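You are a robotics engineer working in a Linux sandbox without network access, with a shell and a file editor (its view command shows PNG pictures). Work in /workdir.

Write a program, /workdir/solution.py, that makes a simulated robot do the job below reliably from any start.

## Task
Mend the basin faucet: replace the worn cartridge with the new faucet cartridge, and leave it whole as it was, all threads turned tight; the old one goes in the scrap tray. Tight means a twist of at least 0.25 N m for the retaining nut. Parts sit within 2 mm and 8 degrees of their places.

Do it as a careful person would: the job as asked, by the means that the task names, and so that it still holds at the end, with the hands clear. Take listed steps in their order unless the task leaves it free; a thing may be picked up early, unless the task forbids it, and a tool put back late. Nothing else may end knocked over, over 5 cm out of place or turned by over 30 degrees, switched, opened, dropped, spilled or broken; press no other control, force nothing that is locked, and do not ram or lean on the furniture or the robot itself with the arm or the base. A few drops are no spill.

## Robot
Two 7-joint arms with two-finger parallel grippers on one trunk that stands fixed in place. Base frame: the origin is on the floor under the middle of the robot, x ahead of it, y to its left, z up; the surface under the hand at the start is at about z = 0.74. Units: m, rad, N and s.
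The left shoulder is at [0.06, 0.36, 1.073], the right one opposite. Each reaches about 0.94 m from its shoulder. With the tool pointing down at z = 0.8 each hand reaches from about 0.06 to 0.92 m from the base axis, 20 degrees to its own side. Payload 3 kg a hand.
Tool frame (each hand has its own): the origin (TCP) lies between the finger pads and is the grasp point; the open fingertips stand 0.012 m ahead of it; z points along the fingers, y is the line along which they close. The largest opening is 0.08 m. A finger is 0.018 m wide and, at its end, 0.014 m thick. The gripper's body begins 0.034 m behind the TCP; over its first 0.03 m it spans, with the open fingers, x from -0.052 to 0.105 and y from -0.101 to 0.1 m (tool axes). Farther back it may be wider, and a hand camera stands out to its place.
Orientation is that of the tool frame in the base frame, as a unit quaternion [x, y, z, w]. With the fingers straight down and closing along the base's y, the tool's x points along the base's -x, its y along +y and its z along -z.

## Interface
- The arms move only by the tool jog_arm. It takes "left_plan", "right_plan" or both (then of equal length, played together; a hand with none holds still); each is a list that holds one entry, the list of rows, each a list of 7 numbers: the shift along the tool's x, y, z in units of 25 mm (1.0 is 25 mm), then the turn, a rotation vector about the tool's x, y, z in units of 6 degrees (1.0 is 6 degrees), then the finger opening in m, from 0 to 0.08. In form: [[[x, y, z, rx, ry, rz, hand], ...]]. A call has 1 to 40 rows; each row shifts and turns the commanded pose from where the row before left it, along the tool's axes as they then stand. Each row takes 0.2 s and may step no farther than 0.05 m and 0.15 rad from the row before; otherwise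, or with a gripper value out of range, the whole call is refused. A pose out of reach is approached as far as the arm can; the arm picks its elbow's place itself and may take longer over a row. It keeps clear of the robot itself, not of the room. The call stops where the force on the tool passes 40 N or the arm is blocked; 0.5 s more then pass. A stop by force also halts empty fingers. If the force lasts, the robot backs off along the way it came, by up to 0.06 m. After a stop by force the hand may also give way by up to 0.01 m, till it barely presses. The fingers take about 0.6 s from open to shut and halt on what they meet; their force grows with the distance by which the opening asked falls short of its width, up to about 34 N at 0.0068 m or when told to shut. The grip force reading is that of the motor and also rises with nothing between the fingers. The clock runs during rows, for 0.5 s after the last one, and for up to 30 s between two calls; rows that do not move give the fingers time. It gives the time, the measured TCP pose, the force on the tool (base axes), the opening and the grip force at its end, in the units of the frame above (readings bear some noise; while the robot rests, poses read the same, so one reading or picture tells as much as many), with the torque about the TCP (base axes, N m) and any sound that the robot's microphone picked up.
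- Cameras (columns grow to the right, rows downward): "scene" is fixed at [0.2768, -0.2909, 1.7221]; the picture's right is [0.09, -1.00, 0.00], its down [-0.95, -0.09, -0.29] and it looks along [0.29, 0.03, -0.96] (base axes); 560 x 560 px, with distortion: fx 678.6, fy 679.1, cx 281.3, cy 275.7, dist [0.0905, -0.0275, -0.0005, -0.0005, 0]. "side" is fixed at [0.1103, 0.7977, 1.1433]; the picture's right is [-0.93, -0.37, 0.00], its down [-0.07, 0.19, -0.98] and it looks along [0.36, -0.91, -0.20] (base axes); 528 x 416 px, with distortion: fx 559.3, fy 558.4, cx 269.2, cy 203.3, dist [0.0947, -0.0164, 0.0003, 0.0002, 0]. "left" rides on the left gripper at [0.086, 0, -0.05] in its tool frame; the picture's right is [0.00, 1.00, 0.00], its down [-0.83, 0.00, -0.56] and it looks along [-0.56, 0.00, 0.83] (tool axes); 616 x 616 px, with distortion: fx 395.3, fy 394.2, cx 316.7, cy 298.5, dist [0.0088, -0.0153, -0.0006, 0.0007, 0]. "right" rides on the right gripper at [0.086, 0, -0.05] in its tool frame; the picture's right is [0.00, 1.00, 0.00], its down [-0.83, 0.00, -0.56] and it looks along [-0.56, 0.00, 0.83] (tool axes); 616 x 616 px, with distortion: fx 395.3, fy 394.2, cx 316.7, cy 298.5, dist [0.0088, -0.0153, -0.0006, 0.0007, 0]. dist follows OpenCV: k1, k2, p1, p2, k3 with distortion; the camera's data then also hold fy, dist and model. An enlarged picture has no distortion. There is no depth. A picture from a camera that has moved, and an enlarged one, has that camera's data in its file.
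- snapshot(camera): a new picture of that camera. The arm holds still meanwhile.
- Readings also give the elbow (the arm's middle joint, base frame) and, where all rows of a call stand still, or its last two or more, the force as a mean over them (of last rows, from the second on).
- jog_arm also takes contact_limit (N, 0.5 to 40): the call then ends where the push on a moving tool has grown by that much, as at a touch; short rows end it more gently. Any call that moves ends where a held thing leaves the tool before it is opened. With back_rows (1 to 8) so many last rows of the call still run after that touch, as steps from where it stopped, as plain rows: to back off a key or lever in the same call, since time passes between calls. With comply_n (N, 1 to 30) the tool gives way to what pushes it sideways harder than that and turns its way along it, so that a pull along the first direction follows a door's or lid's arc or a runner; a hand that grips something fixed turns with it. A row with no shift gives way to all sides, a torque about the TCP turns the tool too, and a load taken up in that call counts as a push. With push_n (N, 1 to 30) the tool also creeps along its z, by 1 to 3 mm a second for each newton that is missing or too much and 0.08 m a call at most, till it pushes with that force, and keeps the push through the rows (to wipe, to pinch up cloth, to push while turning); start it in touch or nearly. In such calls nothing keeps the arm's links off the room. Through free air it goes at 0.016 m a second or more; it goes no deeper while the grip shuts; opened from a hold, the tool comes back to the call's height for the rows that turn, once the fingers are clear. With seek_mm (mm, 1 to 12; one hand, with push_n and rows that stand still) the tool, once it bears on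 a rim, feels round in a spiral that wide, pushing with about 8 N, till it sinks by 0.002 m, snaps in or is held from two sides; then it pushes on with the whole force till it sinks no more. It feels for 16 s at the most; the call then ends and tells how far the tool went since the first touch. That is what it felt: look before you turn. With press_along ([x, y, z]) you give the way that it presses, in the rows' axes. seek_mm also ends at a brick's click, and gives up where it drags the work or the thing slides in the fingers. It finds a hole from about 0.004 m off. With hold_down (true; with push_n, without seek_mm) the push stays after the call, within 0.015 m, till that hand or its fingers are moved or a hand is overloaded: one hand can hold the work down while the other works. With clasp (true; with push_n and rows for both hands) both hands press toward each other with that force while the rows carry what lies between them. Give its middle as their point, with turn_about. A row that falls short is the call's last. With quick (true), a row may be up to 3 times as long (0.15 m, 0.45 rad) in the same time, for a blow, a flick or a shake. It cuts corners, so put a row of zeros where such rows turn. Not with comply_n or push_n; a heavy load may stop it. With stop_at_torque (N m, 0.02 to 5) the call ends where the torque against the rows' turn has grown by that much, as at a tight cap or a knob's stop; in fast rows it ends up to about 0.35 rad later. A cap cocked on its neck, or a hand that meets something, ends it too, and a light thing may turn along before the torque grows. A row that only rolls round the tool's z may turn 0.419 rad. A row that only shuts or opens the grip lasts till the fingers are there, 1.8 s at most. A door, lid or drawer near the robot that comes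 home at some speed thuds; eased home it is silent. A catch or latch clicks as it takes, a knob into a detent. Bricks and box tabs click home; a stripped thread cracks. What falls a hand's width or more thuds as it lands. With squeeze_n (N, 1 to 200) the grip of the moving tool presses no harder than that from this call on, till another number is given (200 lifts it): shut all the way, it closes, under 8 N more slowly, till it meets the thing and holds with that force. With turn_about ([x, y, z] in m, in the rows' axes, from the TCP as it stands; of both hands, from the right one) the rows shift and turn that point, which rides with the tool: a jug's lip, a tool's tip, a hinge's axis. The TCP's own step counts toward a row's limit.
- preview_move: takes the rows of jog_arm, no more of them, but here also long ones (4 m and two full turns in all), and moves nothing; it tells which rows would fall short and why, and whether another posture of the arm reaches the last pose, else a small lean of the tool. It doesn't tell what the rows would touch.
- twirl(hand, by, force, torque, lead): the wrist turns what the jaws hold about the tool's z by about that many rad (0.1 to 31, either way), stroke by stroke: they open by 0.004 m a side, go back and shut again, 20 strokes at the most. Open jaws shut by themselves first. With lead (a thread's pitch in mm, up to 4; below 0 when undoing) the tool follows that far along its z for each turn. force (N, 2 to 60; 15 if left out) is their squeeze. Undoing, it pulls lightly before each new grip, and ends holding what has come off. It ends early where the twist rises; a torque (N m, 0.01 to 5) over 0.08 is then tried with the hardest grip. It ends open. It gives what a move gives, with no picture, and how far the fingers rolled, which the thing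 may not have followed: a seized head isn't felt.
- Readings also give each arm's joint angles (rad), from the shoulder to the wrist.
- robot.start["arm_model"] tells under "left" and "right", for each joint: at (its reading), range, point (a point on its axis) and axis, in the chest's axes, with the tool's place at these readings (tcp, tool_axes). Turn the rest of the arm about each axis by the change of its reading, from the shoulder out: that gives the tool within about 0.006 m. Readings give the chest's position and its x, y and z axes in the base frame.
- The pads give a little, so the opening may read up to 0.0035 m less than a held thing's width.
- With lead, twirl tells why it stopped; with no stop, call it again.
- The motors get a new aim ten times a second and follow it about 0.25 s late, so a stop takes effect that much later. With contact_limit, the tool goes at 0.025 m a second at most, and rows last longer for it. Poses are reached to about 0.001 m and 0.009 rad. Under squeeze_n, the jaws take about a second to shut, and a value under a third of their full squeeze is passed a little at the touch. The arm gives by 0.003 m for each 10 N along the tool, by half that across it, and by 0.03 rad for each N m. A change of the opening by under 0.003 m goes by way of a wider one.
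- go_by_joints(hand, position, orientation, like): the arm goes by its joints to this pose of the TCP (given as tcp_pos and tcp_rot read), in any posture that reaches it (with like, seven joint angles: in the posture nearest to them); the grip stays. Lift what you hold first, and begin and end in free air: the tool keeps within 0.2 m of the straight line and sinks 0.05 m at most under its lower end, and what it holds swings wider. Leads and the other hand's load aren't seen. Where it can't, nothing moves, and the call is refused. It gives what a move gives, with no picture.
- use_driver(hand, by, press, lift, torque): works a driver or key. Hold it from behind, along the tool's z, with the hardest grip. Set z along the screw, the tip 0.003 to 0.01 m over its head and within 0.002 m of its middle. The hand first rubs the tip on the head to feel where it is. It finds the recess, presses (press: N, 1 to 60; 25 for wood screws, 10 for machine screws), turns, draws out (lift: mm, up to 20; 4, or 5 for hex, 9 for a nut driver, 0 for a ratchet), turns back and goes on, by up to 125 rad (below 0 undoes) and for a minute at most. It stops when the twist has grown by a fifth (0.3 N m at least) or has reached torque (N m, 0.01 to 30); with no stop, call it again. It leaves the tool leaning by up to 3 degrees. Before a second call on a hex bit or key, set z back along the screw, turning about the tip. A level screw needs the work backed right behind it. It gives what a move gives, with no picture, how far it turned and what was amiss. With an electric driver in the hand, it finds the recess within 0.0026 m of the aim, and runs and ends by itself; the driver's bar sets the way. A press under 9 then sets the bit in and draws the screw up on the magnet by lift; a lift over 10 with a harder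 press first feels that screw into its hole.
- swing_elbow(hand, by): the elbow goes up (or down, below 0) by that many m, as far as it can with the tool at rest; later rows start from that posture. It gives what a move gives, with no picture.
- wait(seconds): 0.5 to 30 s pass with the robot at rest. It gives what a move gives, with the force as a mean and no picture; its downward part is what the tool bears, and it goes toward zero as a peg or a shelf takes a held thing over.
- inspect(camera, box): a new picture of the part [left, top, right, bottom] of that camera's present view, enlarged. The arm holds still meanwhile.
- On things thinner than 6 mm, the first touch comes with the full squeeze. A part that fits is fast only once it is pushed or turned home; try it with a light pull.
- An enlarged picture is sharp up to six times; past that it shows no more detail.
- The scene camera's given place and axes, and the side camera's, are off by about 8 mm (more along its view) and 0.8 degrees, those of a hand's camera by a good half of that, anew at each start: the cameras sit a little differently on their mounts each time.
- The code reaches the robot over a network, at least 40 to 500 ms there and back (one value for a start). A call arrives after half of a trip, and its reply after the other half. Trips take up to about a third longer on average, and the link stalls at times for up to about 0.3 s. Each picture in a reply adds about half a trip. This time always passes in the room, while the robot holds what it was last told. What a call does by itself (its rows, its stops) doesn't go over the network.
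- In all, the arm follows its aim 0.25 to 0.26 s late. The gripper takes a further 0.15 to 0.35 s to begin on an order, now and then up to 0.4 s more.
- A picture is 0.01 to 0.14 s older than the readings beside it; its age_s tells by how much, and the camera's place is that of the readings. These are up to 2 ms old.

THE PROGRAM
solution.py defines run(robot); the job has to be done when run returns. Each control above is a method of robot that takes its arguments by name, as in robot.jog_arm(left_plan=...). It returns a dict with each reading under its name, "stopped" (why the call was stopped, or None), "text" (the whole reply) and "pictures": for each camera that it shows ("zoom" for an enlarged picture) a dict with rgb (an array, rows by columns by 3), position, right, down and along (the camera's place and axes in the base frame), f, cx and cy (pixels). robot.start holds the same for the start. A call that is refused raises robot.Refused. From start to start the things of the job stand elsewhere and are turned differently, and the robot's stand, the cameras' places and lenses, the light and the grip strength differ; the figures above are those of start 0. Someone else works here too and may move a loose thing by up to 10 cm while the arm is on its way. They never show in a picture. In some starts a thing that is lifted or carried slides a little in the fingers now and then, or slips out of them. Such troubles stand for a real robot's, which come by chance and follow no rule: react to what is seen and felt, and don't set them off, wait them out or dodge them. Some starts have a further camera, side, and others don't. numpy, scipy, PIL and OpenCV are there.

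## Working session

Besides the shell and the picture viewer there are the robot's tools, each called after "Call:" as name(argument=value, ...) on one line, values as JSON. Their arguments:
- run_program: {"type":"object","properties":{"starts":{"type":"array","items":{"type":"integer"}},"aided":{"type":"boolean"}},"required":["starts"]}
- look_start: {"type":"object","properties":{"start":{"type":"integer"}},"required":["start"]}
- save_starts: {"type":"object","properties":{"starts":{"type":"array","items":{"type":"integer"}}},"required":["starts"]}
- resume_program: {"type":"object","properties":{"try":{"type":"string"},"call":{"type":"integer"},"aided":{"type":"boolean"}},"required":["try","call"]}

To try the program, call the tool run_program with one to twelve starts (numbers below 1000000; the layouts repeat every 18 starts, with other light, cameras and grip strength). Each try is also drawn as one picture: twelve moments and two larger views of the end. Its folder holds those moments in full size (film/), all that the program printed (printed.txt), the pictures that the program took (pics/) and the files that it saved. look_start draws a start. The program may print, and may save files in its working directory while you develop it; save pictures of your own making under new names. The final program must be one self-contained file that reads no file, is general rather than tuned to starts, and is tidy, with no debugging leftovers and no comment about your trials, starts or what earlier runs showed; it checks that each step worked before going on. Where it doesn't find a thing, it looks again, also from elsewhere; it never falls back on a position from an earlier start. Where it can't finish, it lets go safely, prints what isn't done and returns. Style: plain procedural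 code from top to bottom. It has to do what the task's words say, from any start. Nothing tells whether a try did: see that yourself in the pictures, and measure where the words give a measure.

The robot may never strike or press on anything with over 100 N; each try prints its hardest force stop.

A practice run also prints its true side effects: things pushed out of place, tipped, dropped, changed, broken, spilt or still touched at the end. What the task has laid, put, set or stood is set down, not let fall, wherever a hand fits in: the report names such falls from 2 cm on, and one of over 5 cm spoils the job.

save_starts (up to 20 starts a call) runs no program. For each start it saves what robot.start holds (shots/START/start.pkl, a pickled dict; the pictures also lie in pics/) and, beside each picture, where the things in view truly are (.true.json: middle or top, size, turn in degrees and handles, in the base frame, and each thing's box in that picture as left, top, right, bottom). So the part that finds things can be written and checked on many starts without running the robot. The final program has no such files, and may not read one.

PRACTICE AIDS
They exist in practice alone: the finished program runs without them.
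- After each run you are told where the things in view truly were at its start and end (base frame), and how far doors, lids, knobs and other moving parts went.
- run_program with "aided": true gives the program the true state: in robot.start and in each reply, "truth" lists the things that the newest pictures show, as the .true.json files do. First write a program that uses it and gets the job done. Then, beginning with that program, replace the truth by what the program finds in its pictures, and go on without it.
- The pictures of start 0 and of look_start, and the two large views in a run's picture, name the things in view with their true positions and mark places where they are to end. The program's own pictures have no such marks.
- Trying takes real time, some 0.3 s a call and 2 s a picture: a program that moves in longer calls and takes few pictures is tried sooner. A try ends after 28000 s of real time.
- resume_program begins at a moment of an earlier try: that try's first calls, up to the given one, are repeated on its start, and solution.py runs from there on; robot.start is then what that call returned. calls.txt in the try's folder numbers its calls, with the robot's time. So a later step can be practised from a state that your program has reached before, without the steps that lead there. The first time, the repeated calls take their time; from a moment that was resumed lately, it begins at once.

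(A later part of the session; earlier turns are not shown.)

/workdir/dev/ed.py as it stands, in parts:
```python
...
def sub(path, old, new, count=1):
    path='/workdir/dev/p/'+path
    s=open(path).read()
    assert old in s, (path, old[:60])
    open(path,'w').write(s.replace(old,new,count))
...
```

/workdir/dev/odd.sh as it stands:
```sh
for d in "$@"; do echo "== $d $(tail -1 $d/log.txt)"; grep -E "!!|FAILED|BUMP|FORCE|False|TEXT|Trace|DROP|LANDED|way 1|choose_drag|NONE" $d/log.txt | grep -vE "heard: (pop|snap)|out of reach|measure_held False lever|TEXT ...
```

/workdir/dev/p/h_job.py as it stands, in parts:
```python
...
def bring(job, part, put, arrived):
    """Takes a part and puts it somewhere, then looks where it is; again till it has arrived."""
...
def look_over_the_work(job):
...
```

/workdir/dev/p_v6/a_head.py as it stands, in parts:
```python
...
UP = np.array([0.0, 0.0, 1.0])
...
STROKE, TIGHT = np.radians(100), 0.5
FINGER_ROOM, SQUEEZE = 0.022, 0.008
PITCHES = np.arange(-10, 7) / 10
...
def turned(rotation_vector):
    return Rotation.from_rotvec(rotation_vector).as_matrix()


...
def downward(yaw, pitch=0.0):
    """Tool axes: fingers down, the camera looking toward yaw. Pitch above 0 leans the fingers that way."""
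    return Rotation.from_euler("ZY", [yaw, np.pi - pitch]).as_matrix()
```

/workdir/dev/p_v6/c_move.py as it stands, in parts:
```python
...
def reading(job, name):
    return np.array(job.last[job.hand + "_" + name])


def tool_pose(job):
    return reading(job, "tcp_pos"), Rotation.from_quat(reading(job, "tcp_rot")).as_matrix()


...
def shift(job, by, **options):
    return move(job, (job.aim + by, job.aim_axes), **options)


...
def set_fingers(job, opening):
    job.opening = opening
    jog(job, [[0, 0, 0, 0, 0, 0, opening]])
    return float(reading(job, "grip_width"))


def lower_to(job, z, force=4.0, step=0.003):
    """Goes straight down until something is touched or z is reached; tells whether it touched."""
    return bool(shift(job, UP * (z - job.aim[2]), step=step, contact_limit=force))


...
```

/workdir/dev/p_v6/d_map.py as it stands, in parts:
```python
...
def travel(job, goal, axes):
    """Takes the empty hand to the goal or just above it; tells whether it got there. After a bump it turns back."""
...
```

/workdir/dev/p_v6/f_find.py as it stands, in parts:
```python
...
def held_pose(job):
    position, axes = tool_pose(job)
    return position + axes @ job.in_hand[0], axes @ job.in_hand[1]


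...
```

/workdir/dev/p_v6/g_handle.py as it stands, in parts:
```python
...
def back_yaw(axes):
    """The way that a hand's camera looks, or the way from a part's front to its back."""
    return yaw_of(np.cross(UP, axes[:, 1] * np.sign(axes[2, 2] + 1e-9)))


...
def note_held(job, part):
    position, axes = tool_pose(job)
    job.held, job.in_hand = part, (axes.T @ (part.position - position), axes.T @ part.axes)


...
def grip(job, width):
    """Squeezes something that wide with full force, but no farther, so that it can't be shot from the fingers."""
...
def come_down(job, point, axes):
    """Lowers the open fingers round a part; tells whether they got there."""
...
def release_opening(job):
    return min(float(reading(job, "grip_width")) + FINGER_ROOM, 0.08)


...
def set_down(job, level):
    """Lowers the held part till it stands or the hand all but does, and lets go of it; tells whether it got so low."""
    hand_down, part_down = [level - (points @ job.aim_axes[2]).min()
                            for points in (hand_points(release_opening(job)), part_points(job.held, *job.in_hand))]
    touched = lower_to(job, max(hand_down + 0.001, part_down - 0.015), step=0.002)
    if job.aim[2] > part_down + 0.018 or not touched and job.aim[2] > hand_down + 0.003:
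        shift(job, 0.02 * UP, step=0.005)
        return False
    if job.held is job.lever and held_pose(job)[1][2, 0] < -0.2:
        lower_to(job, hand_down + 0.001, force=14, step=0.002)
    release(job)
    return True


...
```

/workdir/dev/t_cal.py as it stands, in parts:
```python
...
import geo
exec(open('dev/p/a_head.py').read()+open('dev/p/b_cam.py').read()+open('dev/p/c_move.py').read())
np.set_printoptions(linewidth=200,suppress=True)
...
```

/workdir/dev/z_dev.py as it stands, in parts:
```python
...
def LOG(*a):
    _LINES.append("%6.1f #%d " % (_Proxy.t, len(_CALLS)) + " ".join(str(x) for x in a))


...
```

Call:
resume_program(try="043_start226", call=45, aided=true)

```text
start 226: the program ran to its end; ended at 115 s after 2 calls; force stops 0; side effects: none; picture: runs/046_start226/film.png
truly, at the start (base frame, m): faucet cartridge middle [0.383, -0.191, 0.773], turned 162.0 degrees; retaining nut middle [0.54, -0.32, 0.839], turned -90.0 degrees; faucet lever middle [0.509, -0.32, 0.88], turned -90.0 degrees; worn cartridge middle [0.538, -0.32, 0.843], turned -90.0 degrees; scrap tray top [0.534, -0.123, 0.744], turned 48.0 degrees; number zero tile middle [0.425, 0.017, 0.789], turned -90.0 degrees; number three tile middle [0.425, 0.058, 0.789], turned -90.0 degrees; number nine tile middle [0.425, 0.099, 0.789], turned -90.0 degrees; number one tile middle [0.425, 0.14, 0.789], turned -90.0 degrees; number six tile middle [0.425, 0.181, 0.789], turned -90.0 degrees; oak number board middle [0.55, 0.14, 0.757], turned -90.0 degrees; tile holder middle [0.425, 0.14, 0.754], turned -90.0 degrees; number zero tile middle [0.425, 0.222, 0.789], turned -90.0 degrees; scrap tray middle [0.534, -0.123, 0.757], turned 48.0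 degrees; measuring jug middle [0.12, -0.773, 1.02], turned 180.0 degrees; number eight tile middle [0.425, 0.263, 0.789], turned -90.0 degrees
truly, at the end (base frame, m): faucet cartridge middle [0.383, -0.191, 0.773], turned 162.0 degrees; retaining nut middle [0.54, -0.32, 0.839], turned -90.0 degrees; faucet lever middle [0.456, -0.435, 0.756], turned -24.0 degrees; worn cartridge middle [0.538, -0.32, 0.843], turned -90.0 degrees; scrap tray top [0.534, -0.123, 0.744], turned 48.0 degrees; scrap tray middle [0.534, -0.123, 0.757], turned 48.0 degrees; leaflet middle [0.777, -0.431, 0.873], turned -91.0 degrees; number one tile middle [0.425, 0.14, 0.789], turned -90.0 degrees; number six tile middle [0.425, 0.181, 0.789], turned -90.0 degrees; number nine tile middle [0.425, 0.099, 0.789], turned -90.0 degrees; number zero tile middle [0.425, 0.222, 0.789], turned -90.0 degrees; number three tile middle [0.425, 0.058, 0.789], turned -90.0 degrees; number eight tile middle [0.425, 0.263, 0.789], turned -90.0 degrees; number zero tile middle [0.425, 0.017, 0.789], turned -90.0 degrees; tile holder middle [0.425, 0.14, 0.754], turned -90.0 degrees
[0.468, -0.408, 0.7524] 0.0632 [0.4, -0.6, 2.5] ([0.456, -0.435, 0.756], 0) 
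[0.4676, -0.4081, 0.7717] 0.0636 [0.1, 0.2, 0.1] ([0.456, -0.435, 0.756], 0)
```

```bash
cd /workdir && python - <<'E'
exec(open('dev/ed.py').read())
sub('g_handle.py','''    touched = lower_to(job, max(hand_down + 0.001, part_down - 0.015), step=0.002)
    if job.aim[2] > part_down + 0.018 or not touched and job.aim[2] > hand_down + 0.003:''','''    hand_down += TIP_ROOM
    touched = lower_to(job, max(hand_down, part_down - 0.015), step=0.002)
    if job.aim[2] > part_down + 0.018 or not touched and job.aim[2] > hand_down + 0.002:''')
sub('g_handle.py','lower_to(job, hand_down + 0.001, force=14, step=0.002)','lower_to(job, hand_down, force=14, step=0.002)')
sub('a_head.py','FINGER_ROOM, SQUEEZE = 0.022, 0.008','FINGER_ROOM, TIP_ROOM, SQUEEZE = 0.022, 0.003, 0.008')
E
cat > dev/x_stick.py <<'E'


def _lever_truth(job):
    for t in job.last.get("truth") or []:
        if t["name"] == "faucet lever":
            axes = turned(UP * np.radians(t["yaw"] - 90))
            return np.array(t["centre"]) - axes @ [0.031, 0, 0.0157], axes, t["tilt"]


COND = [0]


def take_from_faucet(job, part):
    axes = downward(back_yaw(part.axes) + np.radians(COND[0]))
    point = part.position + part.hold * UP
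    job.opening = part.width + FINGER_ROOM
    if not travel(job, point + 0.03 * UP, axes) or not come_down(job, point, axes) or not grip(job, part.width):
        return False
    part.position = tool_pose(job)[0] - part.hold * UP
    note_held(job, part)
    return True


def release(job):
    part, job.held = job.held, None
    part.position, part.axes = held_pose(job)
    a, w, z = _lever_truth(job), reading(job, "grip_width"), job.aim[2]
    set_fingers(job, release_opening(job))
    b = _lever_truth(job)
    if a and b:
        LOG("REL", "table" if z < 0.8 else "faucet", COND[0], w, round(z, 4), ((b[0] - a[0]) @ job.aim_axes * 1000).round(1), a[2], b[2], job.last["stopped"])
    shift(job, -0.045 * job.aim_axes[:, 2], step=0.01)


def mend_faucet(job):
    look_over_the_work(job)
    for k in range(8):
        COND[0] = [0, 15][k % 2]
        bring(job, job.lever, park, is_parked)
        bring(job, job.lever, put_on_faucet, is_fitted)
        if job.last["time_s"] > 800:
            break
E
sh dev/mk.sh dev/x_stick.py
```

```text
(no output)
```

Call:
run_program(starts=[226,227,233,204,207,225,229,231,234,236], aided=true)

```text
start 226: the program ran to its end; ended at 848 s after 384 calls; force stops 0; side effects: none; picture: runs/047_start226/film.png
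truly, at the start (base frame, m): faucet cartridge middle [0.383, -0.191, 0.773], turned 162.0 degrees; retaining nut middle [0.54, -0.32, 0.839], turned -90.0 degrees; faucet lever middle [0.509, -0.32, 0.88], turned -90.0 degrees; worn cartridge middle [0.538, -0.32, 0.843], turned -90.0 degrees; scrap tray top [0.534, -0.123, 0.744], turned 48.0 degrees; number zero tile middle [0.425, 0.017, 0.789], turned -90.0 degrees; number three tile middle [0.425, 0.058, 0.789], turned -90.0 degrees; number nine tile middle [0.425, 0.099, 0.789], turned -90.0 degrees; number one tile middle [0.425, 0.14, 0.789], turned -90.0 degrees; number six tile middle [0.425, 0.181, 0.789], turned -90.0 degrees; oak number board middle [0.55, 0.14, 0.757], turned -90.0 degrees; tile holder middle [0.425, 0.14, 0.754], turned -90.0 degrees; number zero tile middle [0.425, 0.222, 0.789], turned -90.0 degrees; scrap tray middle [0.534, -0.123, 0.757], turned 48.0 degrees; measuring jug middle [0.12, -0.773, 1.02], turned 180.0 degrees; number eight tile middle [0.425, 0.263, 0.789], turned -90.0 degrees
truly, at the end (base frame, m): faucet cartridge middle [0.383, -0.191, 0.773], turned 162.0 degrees; retaining nut middle [0.54, -0.32, 0.839], turned -90.0 degrees; faucet lever middle [0.509, -0.32, 0.88], turned -90.0 degrees; worn cartridge middle [0.538, -0.32, 0.843], turned -90.0 degrees; scrap tray top [0.534, -0.123, 0.744], turned 48.0 degrees; leaflet middle [0.777, -0.431, 0.873], turned -91.0 degrees; scrap tray middle [0.534, -0.123, 0.757], turned 48.0 degrees; number one tile middle [0.425, 0.14, 0.789], turned -90.0 degrees; number six tile middle [0.425, 0.181, 0.789], turned -90.0 degrees; number nine tile middle [0.425, 0.099, 0.789], turned -90.0 degrees; number zero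 tile middle [0.425, 0.222, 0.789], turned -90.0 degrees; number three tile middle [0.425, 0.058, 0.789], turned -90.0 degrees; number eight tile middle [0.425, 0.263, 0.789], turned -90.0 degrees; number zero tile middle [0.425, 0.017, 0.789], turned -90.0 degrees; tile holder middle [0.425, 0.14, 0.754], turned -90.0 degrees

start 227: the program ran to its end; ended at 853 s after 422 calls; force stops 0; side effects: none; picture: runs/047_start227/film.png
truly, at the start (base frame, m): faucet cartridge middle [0.496, -0.187, 0.773], turned -179.0 degrees; retaining nut middle [0.64, -0.32, 0.839], turned -90.0 degrees; faucet lever middle [0.609, -0.32, 0.88], turned -90.0 degrees; worn cartridge middle [0.638, -0.32, 0.843], turned -90.0 degrees; scrap tray top [0.675, -0.13, 0.744], turned -87.0 degrees; number zero tile middle [0.525, 0.017, 0.789], turned -90.0 degrees; number three tile middle [0.525, 0.058, 0.789], turned -90.0 degrees; number nine tile middle [0.525, 0.099, 0.789], turned -90.0 degrees; number one tile middle [0.525, 0.14, 0.789], turned -90.0 degrees; number six tile middle [0.525, 0.181, 0.789], turned -90.0 degrees; measuring jug middle [0.22, -0.773, 1.02], turned 180.0 degrees; tile holder middle [0.525, 0.14, 0.754], turned -90.0 degrees; number zero tile middle [0.525, 0.222, 0.789], turned -90.0 degrees; scrap tray middle [0.675, -0.13, 0.757], turned -87.0 degrees; oak number board middle [0.65, 0.14, 0.757], turned -90.0 degrees
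truly, at the end (base frame, m): faucet cartridge middle [0.496, -0.187, 0.773], turned -179.0 degrees; retaining nut middle [0.64, -0.32, 0.839], turned -90.0 degrees; faucet lever middle [0.609, -0.32, 0.88], turned -90.0 degrees; worn cartridge middle [0.638, -0.32, 0.843], turned -90.0 degrees; scrap tray top [0.675, -0.13, 0.744], turned -87.0 degrees; leaflet middle [0.88, -0.367, 0.873], turned -94.0 degrees; scrap tray middle [0.675, -0.13, 0.757], turned -87.0 degrees; number one tile middle [0.525, 0.14, 0.789], turned -90.0 degrees; number six tile middle [0.525, 0.181, 0.789], turned -90.0 degrees; number nine tile middle [0.525, 0.099, 0.789], turned -90.0 degrees; number zero tile middle [0.525, 0.017, 0.789], turned -90.0 degrees; number zero tile middle [0.525, 0.222, 0.789], turned -90.0 degrees; number three tile middle [0.525, 0.058, 0.789], turned -90.0 degrees; number eight tile middle [0.525, 0.263, 0.789], turned -90.0 degrees

start 233: the program ran to its end; ended at 1093 s after 464 calls; force stops 0; side effects: scrap tray was pushed out of place; picture: runs/047_start233/film.png
truly, at the start (base frame, m): faucet cartridge middle [0.471, -0.378, 0.773], turned 175.0 degrees; retaining nut middle [0.54, -0.32, 0.839], turned -90.0 degrees; faucet lever middle [0.509, -0.32, 0.88], turned -90.0 degrees; worn cartridge middle [0.538, -0.32, 0.843], turned -90.0 degrees; scrap tray top [0.575, -0.13, 0.744], turned -87.0 degrees; number zero tile middle [0.425, 0.017, 0.789], turned -90.0 degrees; number three tile middle [0.425, 0.058, 0.789], turned -90.0 degrees; number nine tile middle [0.425, 0.099, 0.789], turned -90.0 degrees; number one tile middle [0.425, 0.14, 0.789], turned -90.0 degrees; number six tile middle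 [0.425, 0.181, 0.789], turned -90.0 degrees; tile holder middle [0.425, 0.14, 0.754], turned -90.0 degrees; scrap tray middle [0.575, -0.13, 0.757], turned -87.0 degrees; number zero tile middle [0.425, 0.222, 0.789], turned -90.0 degrees; oak number board middle [0.55, 0.14, 0.757], turned -90.0 degrees; number eight tile middle [0.425, 0.263, 0.789], turned -90.0 degrees
truly, at the end (base frame, m): faucet cartridge middle [0.471, -0.378, 0.773], turned 175.0 degrees; retaining nut middle [0.54, -0.32, 0.839], turned -90.0 degrees; faucet lever middle [0.509, -0.32, 0.88], turned -90.0 degrees; worn cartridge middle [0.538, -0.32, 0.843], turned -90.0 degrees; scrap tray top [0.582, -0.075, 0.744], turned -105.0 degrees; leaflet middle [0.775, -0.224, 0.873], turned -93.0 degrees; scrap tray middle [0.582, -0.075, 0.757], turned -105.0 degrees; number nine tile middle [0.425, 0.099, 0.789], turned -90.0 degrees; number one tile middle [0.425, 0.14, 0.789], turned -90.0 degrees; number three tile middle [0.425, 0.058, 0.789], turned -90.0 degrees; number six tile middle [0.425, 0.181, 0.789], turned -90.0 degrees; number zero tile middle [0.425, 0.017, 0.789], turned -90.0 degrees; number zero tile middle [0.425, 0.222, 0.789], turned -90.0 degrees; number eight tile middle [0.425, 0.263, 0.789], turned -90.0 degrees; tile holder middle [0.425, 0.14, 0.754], turned -90.0 degrees

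start 204: the program ran to its end; ended at 937 s after 493 calls; force stops 0; side effects: none; picture: runs/047_start204/film.png
truly, at the start (base frame, m): faucet cartridge middle [0.405, -0.22, 0.773], turned 171.0 degrees; retaining nut middle [0.54, -0.32, 0.839], turned -90.0 degrees; faucet lever middle [0.509, -0.32, 0.88], turned -90.0 degrees; worn cartridge middle [0.538, -0.32, 0.843], turned -90.0 degrees; scrap tray top [0.575, -0.13, 0.744], turned -87.0 degrees; number zero tile middle [0.425, 0.017, 0.789], turned -90.0 degrees; number three tile middle [0.425, 0.058, 0.789], turned -90.0 degrees; number nine tile middle [0.425, 0.099, 0.789], turned -90.0 degrees; number one tile middle [0.425, 0.14, 0.789], turned -90.0 degrees; scrap tray middle [0.575, -0.13, 0.757], turned -87.0 degrees; oak number board middle [0.55, 0.14, 0.757], turned -90.0 degrees; number six tile middle [0.425, 0.181, 0.789], turned -90.0 degrees; tile holder middle [0.425, 0.14, 0.754], turned -90.0 degrees; number zero tile middle [0.425, 0.222, 0.789], turned -90.0 degrees; number eight tile middle [0.425, 0.263, 0.789], turned -90.0 degrees; leaflet middle [0.781, -0.284, 0.873], turned -94.0 degrees
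truly, at the end (base frame, m): faucet cartridge middle [0.405, -0.22, 0.773], turned 171.0 degrees; retaining nut middle [0.54, -0.32, 0.839], turned -90.0 degrees; faucet lever middle [0.509, -0.32, 0.88], turned -90.0 degrees; worn cartridge middle [0.538, -0.32, 0.843], turned -90.0 degrees; scrap tray top [0.575, -0.13, 0.744], turned -87.0 degrees; leaflet middle [0.781, -0.284, 0.873], turned -94.0 degrees; scrap tray middle [0.575, -0.13, 0.757], turned -87.0 degrees; number one tile middle [0.425, 0.14, 0.789], turned -90.0 degrees; number six tile middle [0.425, 0.181, 0.789], turned -90.0 degrees; number nine tile middle [0.425, 0.099, 0.789], turned -90.0 degrees; number zero tile middle [0.425, 0.222, 0.789], turned -90.0 degrees; number three tile middle [0.425, 0.058, 0.789], turned -90.0 degrees; number eight tile middle [0.425, 0.263, 0.789], turned -90.0 degrees; number zero tile middle [0.425, 0.017, 0.789], turned -90.0 degrees; tile holder middle [0.425, 0.14, 0.754], turned -90.0 degrees

start 207: the program ran to its end; ended at 865 s after 371 calls; force stops 0; side effects: none; picture: runs/047_start207/film.png
truly, at the start (base frame, m): faucet cartridge middle [0.43, -0.19, 0.773], turned -34.0 degrees; retaining nut middle [0.54, -0.32, 0.839], turned -90.0 degrees; faucet lever middle [0.509, -0.32, 0.88], turned -90.0 degrees; worn cartridge middle [0.538, -0.32, 0.843], turned -90.0 degrees; scrap tray top [0.575, -0.13, 0.744], turned -87.0 degrees; number zero tile middle [0.425, 0.017, 0.789], turned -90.0 degrees; number three tile middle [0.425, 0.058, 0.789], turned -90.0 degrees; number nine tile middle [0.425, 0.099, 0.789], turned -90.0 degrees; scrap tray middle [0.575, -0.13, 0.757], turned -87.0 degrees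; number one tile middle [0.425, 0.14, 0.789], turned -90.0 degrees; number six tile middle [0.425, 0.181, 0.789], turned -90.0 degrees; oak number board middle [0.55, 0.14, 0.757], turned -90.0 degrees; tile holder middle [0.425, 0.14, 0.754], turned -90.0 degrees; measuring jug middle [0.12, -0.773, 1.02], turned 180.0 degrees; leaflet middle [0.764, -0.386, 0.873], turned -87.0 degrees
truly, at the end (base frame, m): faucet cartridge middle [0.429, -0.192, 0.773], turned -39.0 degrees; retaining nut middle [0.54, -0.32, 0.839], turned -90.0 degrees; faucet lever middle [0.509, -0.32, 0.88], turned -90.0 degrees; worn cartridge middle [0.538, -0.32, 0.843], turned -90.0 degrees; scrap tray top [0.576, -0.128, 0.744], turned -87.0 degrees; leaflet middle [0.764, -0.386, 0.873], turned -87.0 degrees; scrap tray middle [0.576, -0.128, 0.757], turned -87.0 degrees; number one tile middle [0.425, 0.14, 0.789], turned -90.0 degrees; number nine tile middle [0.425, 0.099, 0.789], turned -90.0 degrees; number six tile middle [0.425, 0.181, 0.789], turned -90.0 degrees; number three tile middle [0.425, 0.058, 0.789], turned -90.0 degrees; number zero tile middle [0.425, 0.017, 0.789], turned -90.0 degrees; tile holder middle [0.425, 0.14, 0.754], turned -90.0 degrees

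start 225: the program ran to its end; ended at 830 s after 372 calls; force stops 1, the hardest at 40 N; side effects: none; picture: runs/047_start225/film.png
truly, at the start (base frame, m): faucet cartridge middle [0.43, -0.19, 0.773], turned -34.0 degrees; retaining nut middle [0.54, -0.32, 0.839], turned -90.0 degrees; faucet lever middle [0.509, -0.32, 0.88], turned -90.0 degrees; worn cartridge middle [0.538, -0.32, 0.843], turned -90.0 degrees; scrap tray top [0.575, -0.13, 0.744], turned -87.0 degrees; number zero tile middle [0.425, 0.017, 0.789], turned -90.0 degrees; number three tile middle [0.425, 0.058, 0.789], turned -90.0 degrees; number nine tile middle [0.425, 0.099, 0.789], turned -90.0 degrees; number one tile middle [0.425, 0.14, 0.789], turned -90.0 degrees; scrap tray middle [0.575, -0.13, 0.757], turned -87.0 degrees; number six tile middle [0.425, 0.181, 0.789], turned -90.0 degrees; oak number board middle [0.55, 0.14, 0.757], turned -90.0 degrees; tile holder middle [0.425, 0.14, 0.754], turned -90.0 degrees; number zero tile middle [0.425, 0.222, 0.789], turned -90.0 degrees; number eight tile middle [0.425, 0.263, 0.789], turned -90.0 degrees; leaflet middle [0.764, -0.386, 0.873], turned -87.0 degrees
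truly, at the end (base frame, m): faucet cartridge middle [0.43, -0.19, 0.773], turned -34.0 degrees; retaining nut middle [0.54, -0.32, 0.839], turned -90.0 degrees; faucet lever middle [0.509, -0.32, 0.88], turned -90.0 degrees; worn cartridge middle [0.538, -0.32, 0.843], turned -90.0 degrees; scrap tray top [0.575, -0.13, 0.744], turned -87.0 degrees; leaflet middle [0.764, -0.386, 0.873], turned -87.0 degrees; scrap tray middle [0.575, -0.13, 0.757], turned -87.0 degrees; number one tile middle [0.425, 0.14, 0.789], turned -90.0 degrees; number nine tile middle [0.425, 0.099, 0.789], turned -90.0 degrees; number six tile middle [0.425, 0.181, 0.789], turned -90.0 degrees; number three tile middle [0.425, 0.058, 0.789], turned -90.0 degrees; number zero tile middle [0.425, 0.222, 0.789], turned -90.0 degrees; number zero tile middle [0.425, 0.017, 0.789], turned -90.0 degrees; number eight tile middle [0.425, 0.263, 0.789], turned -90.0 degrees; tile holder middle [0.425, 0.14, 0.754], turned -90.0 degrees

start 229: the program ran to its end; ended at 831 s after 379 calls; force stops 0; side effects: none; picture: runs/047_start229/film.png
truly, at the start (base frame, m): faucet cartridge middle [0.402, -0.034, 0.773], turned -76.0 degrees; retaining nut middle [0.59, -0.32, 0.839], turned -90.0 degrees; faucet lever middle [0.559, -0.32, 0.88], turned -90.0 degrees; worn cartridge middle [0.588, -0.32, 0.843], turned -90.0 degrees; scrap tray top [0.553, -0.141, 0.744], turned -97.0 degrees; number zero tile middle [0.475, 0.017, 0.789], turned -90.0 degrees; number three tile middle [0.475, 0.058, 0.789], turned -90.0 degrees; number nine tile middle [0.475, 0.099, 0.789], turned -90.0 degrees; number one tile middle [0.475, 0.14, 0.789], turned -90.0 degrees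; scrap tray middle [0.553, -0.141, 0.757], turned -97.0 degrees; oak number board middle [0.6, 0.14, 0.757], turned -90.0 degrees; number six tile middle [0.475, 0.181, 0.789], turned -90.0 degrees; tile holder middle [0.475, 0.14, 0.754], turned -90.0 degrees; leaflet middle [0.781, -0.242, 0.873], turned -102.0 degrees; number zero tile middle [0.475, 0.222, 0.789], turned -90.0 degrees; number eight tile middle [0.475, 0.263, 0.789], turned -90.0 degrees
truly, at the end (base frame, m): faucet cartridge middle [0.402, -0.034, 0.773], turned -76.0 degrees; retaining nut middle [0.59, -0.32, 0.839], turned -90.0 degrees; faucet lever middle [0.559, -0.32, 0.88], turned -90.0 degrees; worn cartridge middle [0.588, -0.32, 0.843], turned -90.0 degrees; scrap tray top [0.553, -0.141, 0.744], turned -97.0 degrees; leaflet middle [0.781, -0.242, 0.873], turned -102.0 degrees; scrap tray middle [0.553, -0.141, 0.757], turned -97.0 degrees; number six tile middle [0.475, 0.181, 0.789], turned -90.0 degrees; number one tile middle [0.475, 0.14, 0.789], turned -90.0 degrees; number zero tile middle [0.475, 0.222, 0.789], turned -90.0 degrees; number nine tile middle [0.475, 0.099, 0.789], turned -90.0 degrees; number eight tile middle [0.475, 0.263, 0.789], turned -90.0 degrees; number three tile middle [0.475, 0.058, 0.789], turned -90.0 degrees; number zero tile middle [0.475, 0.017, 0.789], turned -90.0 degrees; tile holder middle [0.475, 0.14, 0.754], turned -90.0 degrees

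start 231: the program ran to its end; ended at 842 s after 438 calls; force stops 0; side effects: none; picture: runs/047_start231/film.png
truly, at the start (base frame, m): faucet cartridge middle [0.542, -0.157, 0.773], turned -107.0 degrees; retaining nut middle [0.64, -0.32, 0.839], turned -90.0 degrees; faucet lever middle [0.609, -0.32, 0.88], turned -90.0 degrees; worn cartridge middle [0.638, -0.32, 0.843], turned -90.0 degrees; scrap tray top [0.675, -0.13, 0.744], turned -87.0 degrees; number zero tile middle [0.525, 0.017, 0.789], turned -90.0 degrees; number three tile middle [0.525, 0.058, 0.789], turned -90.0 degrees; number nine tile middle [0.525, 0.099, 0.789], turned -90.0 degrees; number one tile middle [0.525, 0.14, 0.789], turned -90.0 degrees; number six tile middle [0.525, 0.181, 0.789], turned -90.0 degrees; tile holder middle [0.525, 0.14, 0.754], turned -90.0 degrees; number zero tile middle [0.525, 0.222, 0.789], turned -90.0 degrees; oak number board middle [0.65, 0.14, 0.757], turned -90.0 degrees; number eight tile middle [0.525, 0.263, 0.789], turned -90.0 degrees; scrap tray middle [0.675, -0.13, 0.757], turned -87.0 degrees
truly, at the end (base frame, m): faucet cartridge middle [0.542, -0.157, 0.773], turned -107.0 degrees; retaining nut middle [0.64, -0.32, 0.839], turned -90.0 degrees; faucet lever middle [0.609, -0.32, 0.88], turned -90.0 degrees; worn cartridge middle [0.638, -0.32, 0.843], turned -90.0 degrees; scrap tray top [0.675, -0.13, 0.744], turned -87.0 degrees; leaflet middle [0.858, -0.193, 0.873], turned -90.0 degrees; scrap tray middle [0.675, -0.13, 0.757], turned -87.0 degrees; number one tile middle [0.525, 0.14, 0.789], turned -90.0 degrees; number six tile middle [0.525, 0.181, 0.789], turned -90.0 degrees;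 number nine tile middle [0.525, 0.099, 0.789], turned -90.0 degrees; number zero tile middle [0.525, 0.017, 0.789], turned -90.0 degrees; number zero tile middle [0.525, 0.222, 0.789], turned -90.0 degrees; number three tile middle [0.525, 0.058, 0.789], turned -90.0 degrees; number eight tile middle [0.525, 0.263, 0.789], turned -90.0 degrees

start 234: the program ran to its end; ended at 1887 s after 705 calls; force stops 3, the hardest at 40 N; side effects: none; picture: runs/047_start234/film.png
truly, at the start (base frame, m): faucet cartridge middle [0.546, -0.277, 0.773], turned -152.0 degrees; retaining nut middle [0.64, -0.32, 0.839], turned -90.0 degrees; faucet lever middle [0.609, -0.32, 0.88], turned -90.0 degrees; worn cartridge middle [0.638, -0.32, 0.843], turned -90.0 degrees; scrap tray top [0.554, -0.123, 0.744], turned -123.0 degrees; number zero tile middle [0.525, 0.017, 0.789], turned -90.0 degrees; number three tile middle [0.525, 0.058, 0.789], turned -90.0 degrees; number nine tile middle [0.525, 0.099, 0.789], turned -90.0 degrees; number one tile middle [0.525, 0.14, 0.789], turned -90.0 degrees; number six tile middle [0.525, 0.181, 0.789], turned -90.0 degrees; measuring jug middle [0.22, -0.773, 1.02], turned 180.0 degrees; tile holder middle [0.525, 0.14, 0.754], turned -90.0 degrees; oak number board middle [0.65, 0.14, 0.757], turned -90.0 degrees; number zero tile middle [0.525, 0.222, 0.789], turned -90.0 degrees; scrap tray middle [0.554, -0.123, 0.757], turned -123.0 degrees; number eight tile middle [0.525, 0.263, 0.789], turned -90.0 degrees
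truly, at the end (base frame, m): faucet cartridge middle [0.547, -0.277, 0.773], turned -152.0 degrees; retaining nut middle [0.64, -0.32, 0.839], turned -90.0 degrees; faucet lever middle [0.456, -0.23, 0.756], turned -4.0 degrees; worn cartridge middle [0.638, -0.32, 0.843], turned -90.0 degrees; scrap tray top [0.542, -0.135, 0.744], turned -124.0 degrees; scrap tray middle [0.542, -0.135, 0.757], turned -124.0 degrees; number zero tile middle [0.522, 0.017, 0.789], turned -91.0 degrees; number three tile middle [0.522, 0.058, 0.789], turned -90.0 degrees; number nine tile middle [0.522, 0.099, 0.789], turned -90.0 degrees; number six tile middle [0.522, 0.181, 0.789], turned -90.0 degrees; number one tile middle [0.522, 0.14, 0.789], turned -90.0 degrees; number zero tile middle [0.522, 0.222, 0.789], turned -90.0 degrees; number eight tile middle [0.522, 0.263, 0.789], turned -90.0 degrees; tile holder middle [0.522, 0.14, 0.754], turned -90.0 degrees
Stopped: GiveUp('the lever could not be brought to its place')
Not done: take the lever off; take the nut off; put the worn cartridge in the scrap tray; put the new cartridge in; screw the nut tight; press the lever on

start 236: the program ran to its end; ended at 833 s after 359 calls; force stops 0; side effects: none; picture: runs/047_start236/film.png
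truly, at the start (base frame, m): faucet cartridge middle [0.463, -0.182, 0.773], turned -138.0 degrees; retaining nut middle [0.64, -0.32, 0.839], turned -90.0 degrees; faucet lever middle [0.609, -0.32, 0.88], turned -90.0 degrees; worn cartridge middle [0.638, -0.32, 0.843], turned -90.0 degrees; scrap tray top [0.675, -0.13, 0.744], turned -87.0 degrees; number zero tile middle [0.525, 0.017, 0.789], turned -90.0 degrees; number three tile middle [0.525, 0.058, 0.789], turned -90.0 degrees; number nine tile middle [0.525, 0.099, 0.789], turned -90.0 degrees; number one tile middle [0.525, 0.14, 0.789], turned -90.0 degrees; number six tile middle [0.525, 0.181, 0.789], turned -90.0 degrees; tile holder middle [0.525, 0.14, 0.754], turned -90.0 degrees; number zero tile middle [0.525, 0.222, 0.789], turned -90.0 degrees; oak number board middle [0.65, 0.14, 0.757], turned -90.0 degrees; number eight tile middle [0.525, 0.263, 0.789], turned -90.0 degrees; scrap tray middle [0.675, -0.13, 0.757], turned -87.0 degrees; measuring jug middle [0.22, -0.773, 1.02], turned 180.0 degrees
truly, at the end (base frame, m): faucet cartridge middle [0.463, -0.182, 0.773], turned -138.0 degrees; retaining nut middle [0.64, -0.32, 0.839], turned -90.0 degrees; faucet lever middle [0.609, -0.32, 0.88], turned -90.0 degrees; worn cartridge middle [0.638, -0.32, 0.843], turned -90.0 degrees; scrap tray top [0.675, -0.13, 0.744], turned -87.0 degrees; leaflet middle [0.876, -0.365, 0.873], turned -92.0 degrees; scrap tray middle [0.675, -0.13, 0.757], turned -87.0 degrees; number six tile middle [0.525, 0.181, 0.789], turned -90.0 degrees; number one tile middle [0.525, 0.14, 0.789], turned -90.0 degrees; number zero tile middle [0.525, 0.222, 0.789], turned -90.0 degrees; number nine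 tile middle [0.525, 0.099, 0.789], turned -90.0 degrees; number zero tile middle [0.525, 0.017, 0.789], turned -90.0 degrees; number eight tile middle [0.525, 0.263, 0.789], turned -90.0 degrees; number three tile middle [0.525, 0.058, 0.789], turned -90.0 degrees; tile holder middle [0.525, 0.14, 0.754], turned -90.0 degrees
```

```bash
cd /workdir; cat > /tmp/st.py <<'E'
import re,sys,collections,numpy as np
D=collections.defaultdict(list)
for run in sys.argv[1:]:
    for l in open(run+'/log.txt'):
        m=re.search(r'REL (\S+) (\S+) (\S+) (\S+) \[(.*)\] (\d+) (\d+) (.*)',l)
        if m:
            D[m[1],m[2]].append([float(m[3]),float(m[4]),*map(float,m[5].split()),int(m[7]),m[8]!='None'])
            if abs(D[m[1],m[2]][-1][3])>2.5 or m[8]!='None': print(run[-8:],l[:110].strip())
for k,v in sorted(D.items()):
    v=np.array(v); print(k,len(v),'w %.4f z %.4f'%(v[:,0].mean(),v[:,1].mean()),'|dy|>1.5:',np.sort(np.abs(v[:,3])[np.abs(v[:,3])>1.5]),'stops',v[:,6].sum())
E
python /tmp/st.py runs/047_*; sh dev/odd.sh runs/047_* | cut -c1-110
```

```text
start207 346.5 #147 REL table 15 0.0409 0.7625 [ -7.6 -30.8  -6.4] 86 91 None
start207 420.2 #167 REL table 15 0.0407 0.763 [-14.3 -10.9   7.2] 16 46 None
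start233 758.5 #316 REL table 0 0.0415 0.7675 [-36.7  -2.8 -47.3] 90 91 None
start233 859.9 #349 REL table 0 0.0415 0.7632 [-3.5  5.1  3.8] 26 28 None
start234 1695.3 #622 REL table 15 0.0414 0.761 [-26.  -23.9 -26.4] 94 91 None
start234 1813.8 #659 REL table 15 0.0388 0.7641 [-6.6  7.2  2.1] 41 29 None
('faucet', '0') 32 w 0.0415 z 0.8775 |dy|>1.5: [] stops 0.0
('faucet', '15') 27 w 0.0413 z 0.8776 |dy|>1.5: [] stops 0.0
('table', '0') 36 w 0.0410 z 0.7560 |dy|>1.5: [2.8 5.1] stops 0.0
('table', '15') 36 w 0.0389 z 0.7575 |dy|>1.5: [ 1.6  1.9  2.2  7.2 10.9 23.9 30.8] stops 0.0
== runs/047_start204  937.3 #493 END
== runs/047_start207  865.2 #371 END
#95 !! lift Slipped()
#99 measure_lever FAILED
#99 find_on_faucet False lever at [0. 0. 124.] y0 t0 ERR [95.7 -3.2 127.6] y69.1 truetilt 175
#110 grip yaw -9 pitch 34 way 1 cost 4.68
== runs/047_start225  830.3 #372 END
#117 FORCE stopped in row 1 (right hand): the force on the tool passed its limit at 40 N (t
#118 take_loose FAILED
== runs/047_start226  848.0 #384 END
#58 check_place False lever at [73.1 85.8 1.2] y66 t8 ERR [42.2 -57.7 0.8] y20.0 truetilt 0
#58 take_loose FAILED
#75 grip yaw -134 pitch -17 way 1 cost 2.03
#88 TEXT ['right hand would fall short: row 1 (row 1: joint 5, 6, 7 at its end (1 is at the shoulder); short b
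#89 TEXT ['right hand would fall short: row 1 (row 1: joint 5, 6, 7 at its end (1 is at the shoulder); short b
== runs/047_start227  853.2 #422 END
#58 check_place False lever at [82.8 86.1 1.4] y64 t8 ERR [-15.2 74.1 0.9] y-11.0 truetilt 0
#58 take_loose FAILED
== runs/047_start229  831.1 #379 END
#173 !! glide Slipped()
#173 !! lower_into_place Slipped()
== runs/047_start231  842.4 #438 END
#110 check_place False lever at [67.7 90.7 1.2] y61 t8 ERR [75.6 -20.4 0.7] y16.7 truetilt 0
#110 take_loose FAILED
#340 check_place False lever at [71.8 88.6 6.2] y61 t21 ERR [2.7 2.2 10.7] y-0.7 truetilt 21
#340 take_loose FAILED
#369 glide BUMP : the force on the tool changed by as much as was asked; the commanded pose now 
#373 glide BUMP the arm was blocked (forearm on something outside); the commanded pose is now t
#378 glide BUMP the arm was blocked (forearm on something outside); the commanded pose is now t
== runs/047_start233 1092.5 #464 END
#275 !! glide Slipped()
#275 !! lower_into_place Slipped()
#293 !! lift Slipped()
#302 grip yaw -72 pitch 34 way 1 cost 3.04
#311 lower_into_place False
#331 take_loose FAILED
#344 lower_into_place False
#417 lower_into_place False
== runs/047_start234 1887.0 #705 END
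#360 !! glide Slipped()
#360 !! lower_into_place Slipped()
#399 grip NONE
#400 drag at [-0.002 -0.35 0.05 ] yaw -87 pitch -20 way [0. 0.06 0. ]
#404 take_loose FAILED
#408 grip NONE
#409 drag at [0.014 -0.351 0.05 ] yaw -87 pitch -20 way [0.028 0.011 0. ]
#413 take_loose FAILED
#417 grip NONE
#418 drag at [0.014 -0.351 0.05 ] yaw -87 pitch -20 way [-0.063 0.064 0. ]
#421 FORCE stopped in row 22 (right hand): the force on the tool passed its limit at 40 N (
#422 take_loose FAILED
#426 grip NONE
#427 drag at [0.014 -0.351 0.05 ] yaw -87 pitch -20 way [0. 0.06 0. ]
#431 take_loose FAILED
#435 grip NONE
#436 drag at [0.014 -0.352 0.05 ] yaw -87 pitch -20 way [0.028 0.011 0. ]
#440 take_loose FAILED
#444 grip NONE
#445 drag at [0.014 -0.351 0.05 ] yaw -87 pitch -20 way [-0.063 0.064 0. ]
#449 take_loose FAILED
#453 grip NONE
#454 drag at [0.014 -0.352 0.05 ] yaw -87 pitch -20 way [0. 0.06 0. ]
#458 take_loose FAILED
#462 grip NONE
#463 drag at [0.014 -0.351 0.05 ] yaw -87 pitch -20 way [0.028 0.011 0. ]
#467 take_loose FAILED
#471 grip NONE
#472 drag at [0.014 -0.351 0.05 ] yaw -87 pitch -20 way [-0.063 0.064 0. ]
#476 take_loose FAILED
#480 grip NONE
#481 drag at [0.014 -0.351 0.05 ] yaw -87 pitch -20 way [0. 0.06 0. ]
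#485 take_loose FAILED
#489 grip NONE
#490 drag at [0.014 -0.351 0.05 ] yaw -87 pitch -20 way [-0.028 0.012 0. ]
#494 take_loose FAILED
#498 grip NONE
#499 drag at [0.013 -0.351 0.05 ] yaw -87 pitch -20 way [-0.09 0. 0. ]
#502 FORCE stopped in row 11 (right hand): the force on the tool passed its limit at 40 N (
#503 take_loose FAILED
#518 grip NONE
#520 drag at [-0.019 -0.345 0.043] yaw -36 pitch -40 way [0.064 0.063 0. ]
#524 take_loose FAILED
#542 grip NONE
#543 drag at [0.079 0.031 0.086] yaw -87 pitch -20 way [0. 0.09 0. ]
#546 FORCE stopped in row 22 (right hand): the force on the tool passed its limit at 40 N (
#547 take_loose FAILED
#567 lower_into_place False
#573 set_down FAILED
#594 lower_into_place False
#608 glide BUMP the arm was blocked (forearm on something outside); the commanded pose is now t
#617 lower_into_place False
#642 lower_into_place False
#648 set_down FAILED
#650 glide BUMP : the arm was blocked (forearm on something outside); the commanded pose is now 
#654 set_down FAILED
#684 check_place False lever at [173.5 -67.5 8.3] y32 t24 ERR [1.5 3.5 13. ] y1.8 truetilt 23
#703 !! bring GiveUp('the lever could not be brought to its place')
Stopped: GiveUp('the lever could not be brought to its place')
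Not done: take the lever off; take the nut off; put the worn cartridge in the scrap tray; put the new cartridg
== runs/047_start236  833.0 #359 END
```

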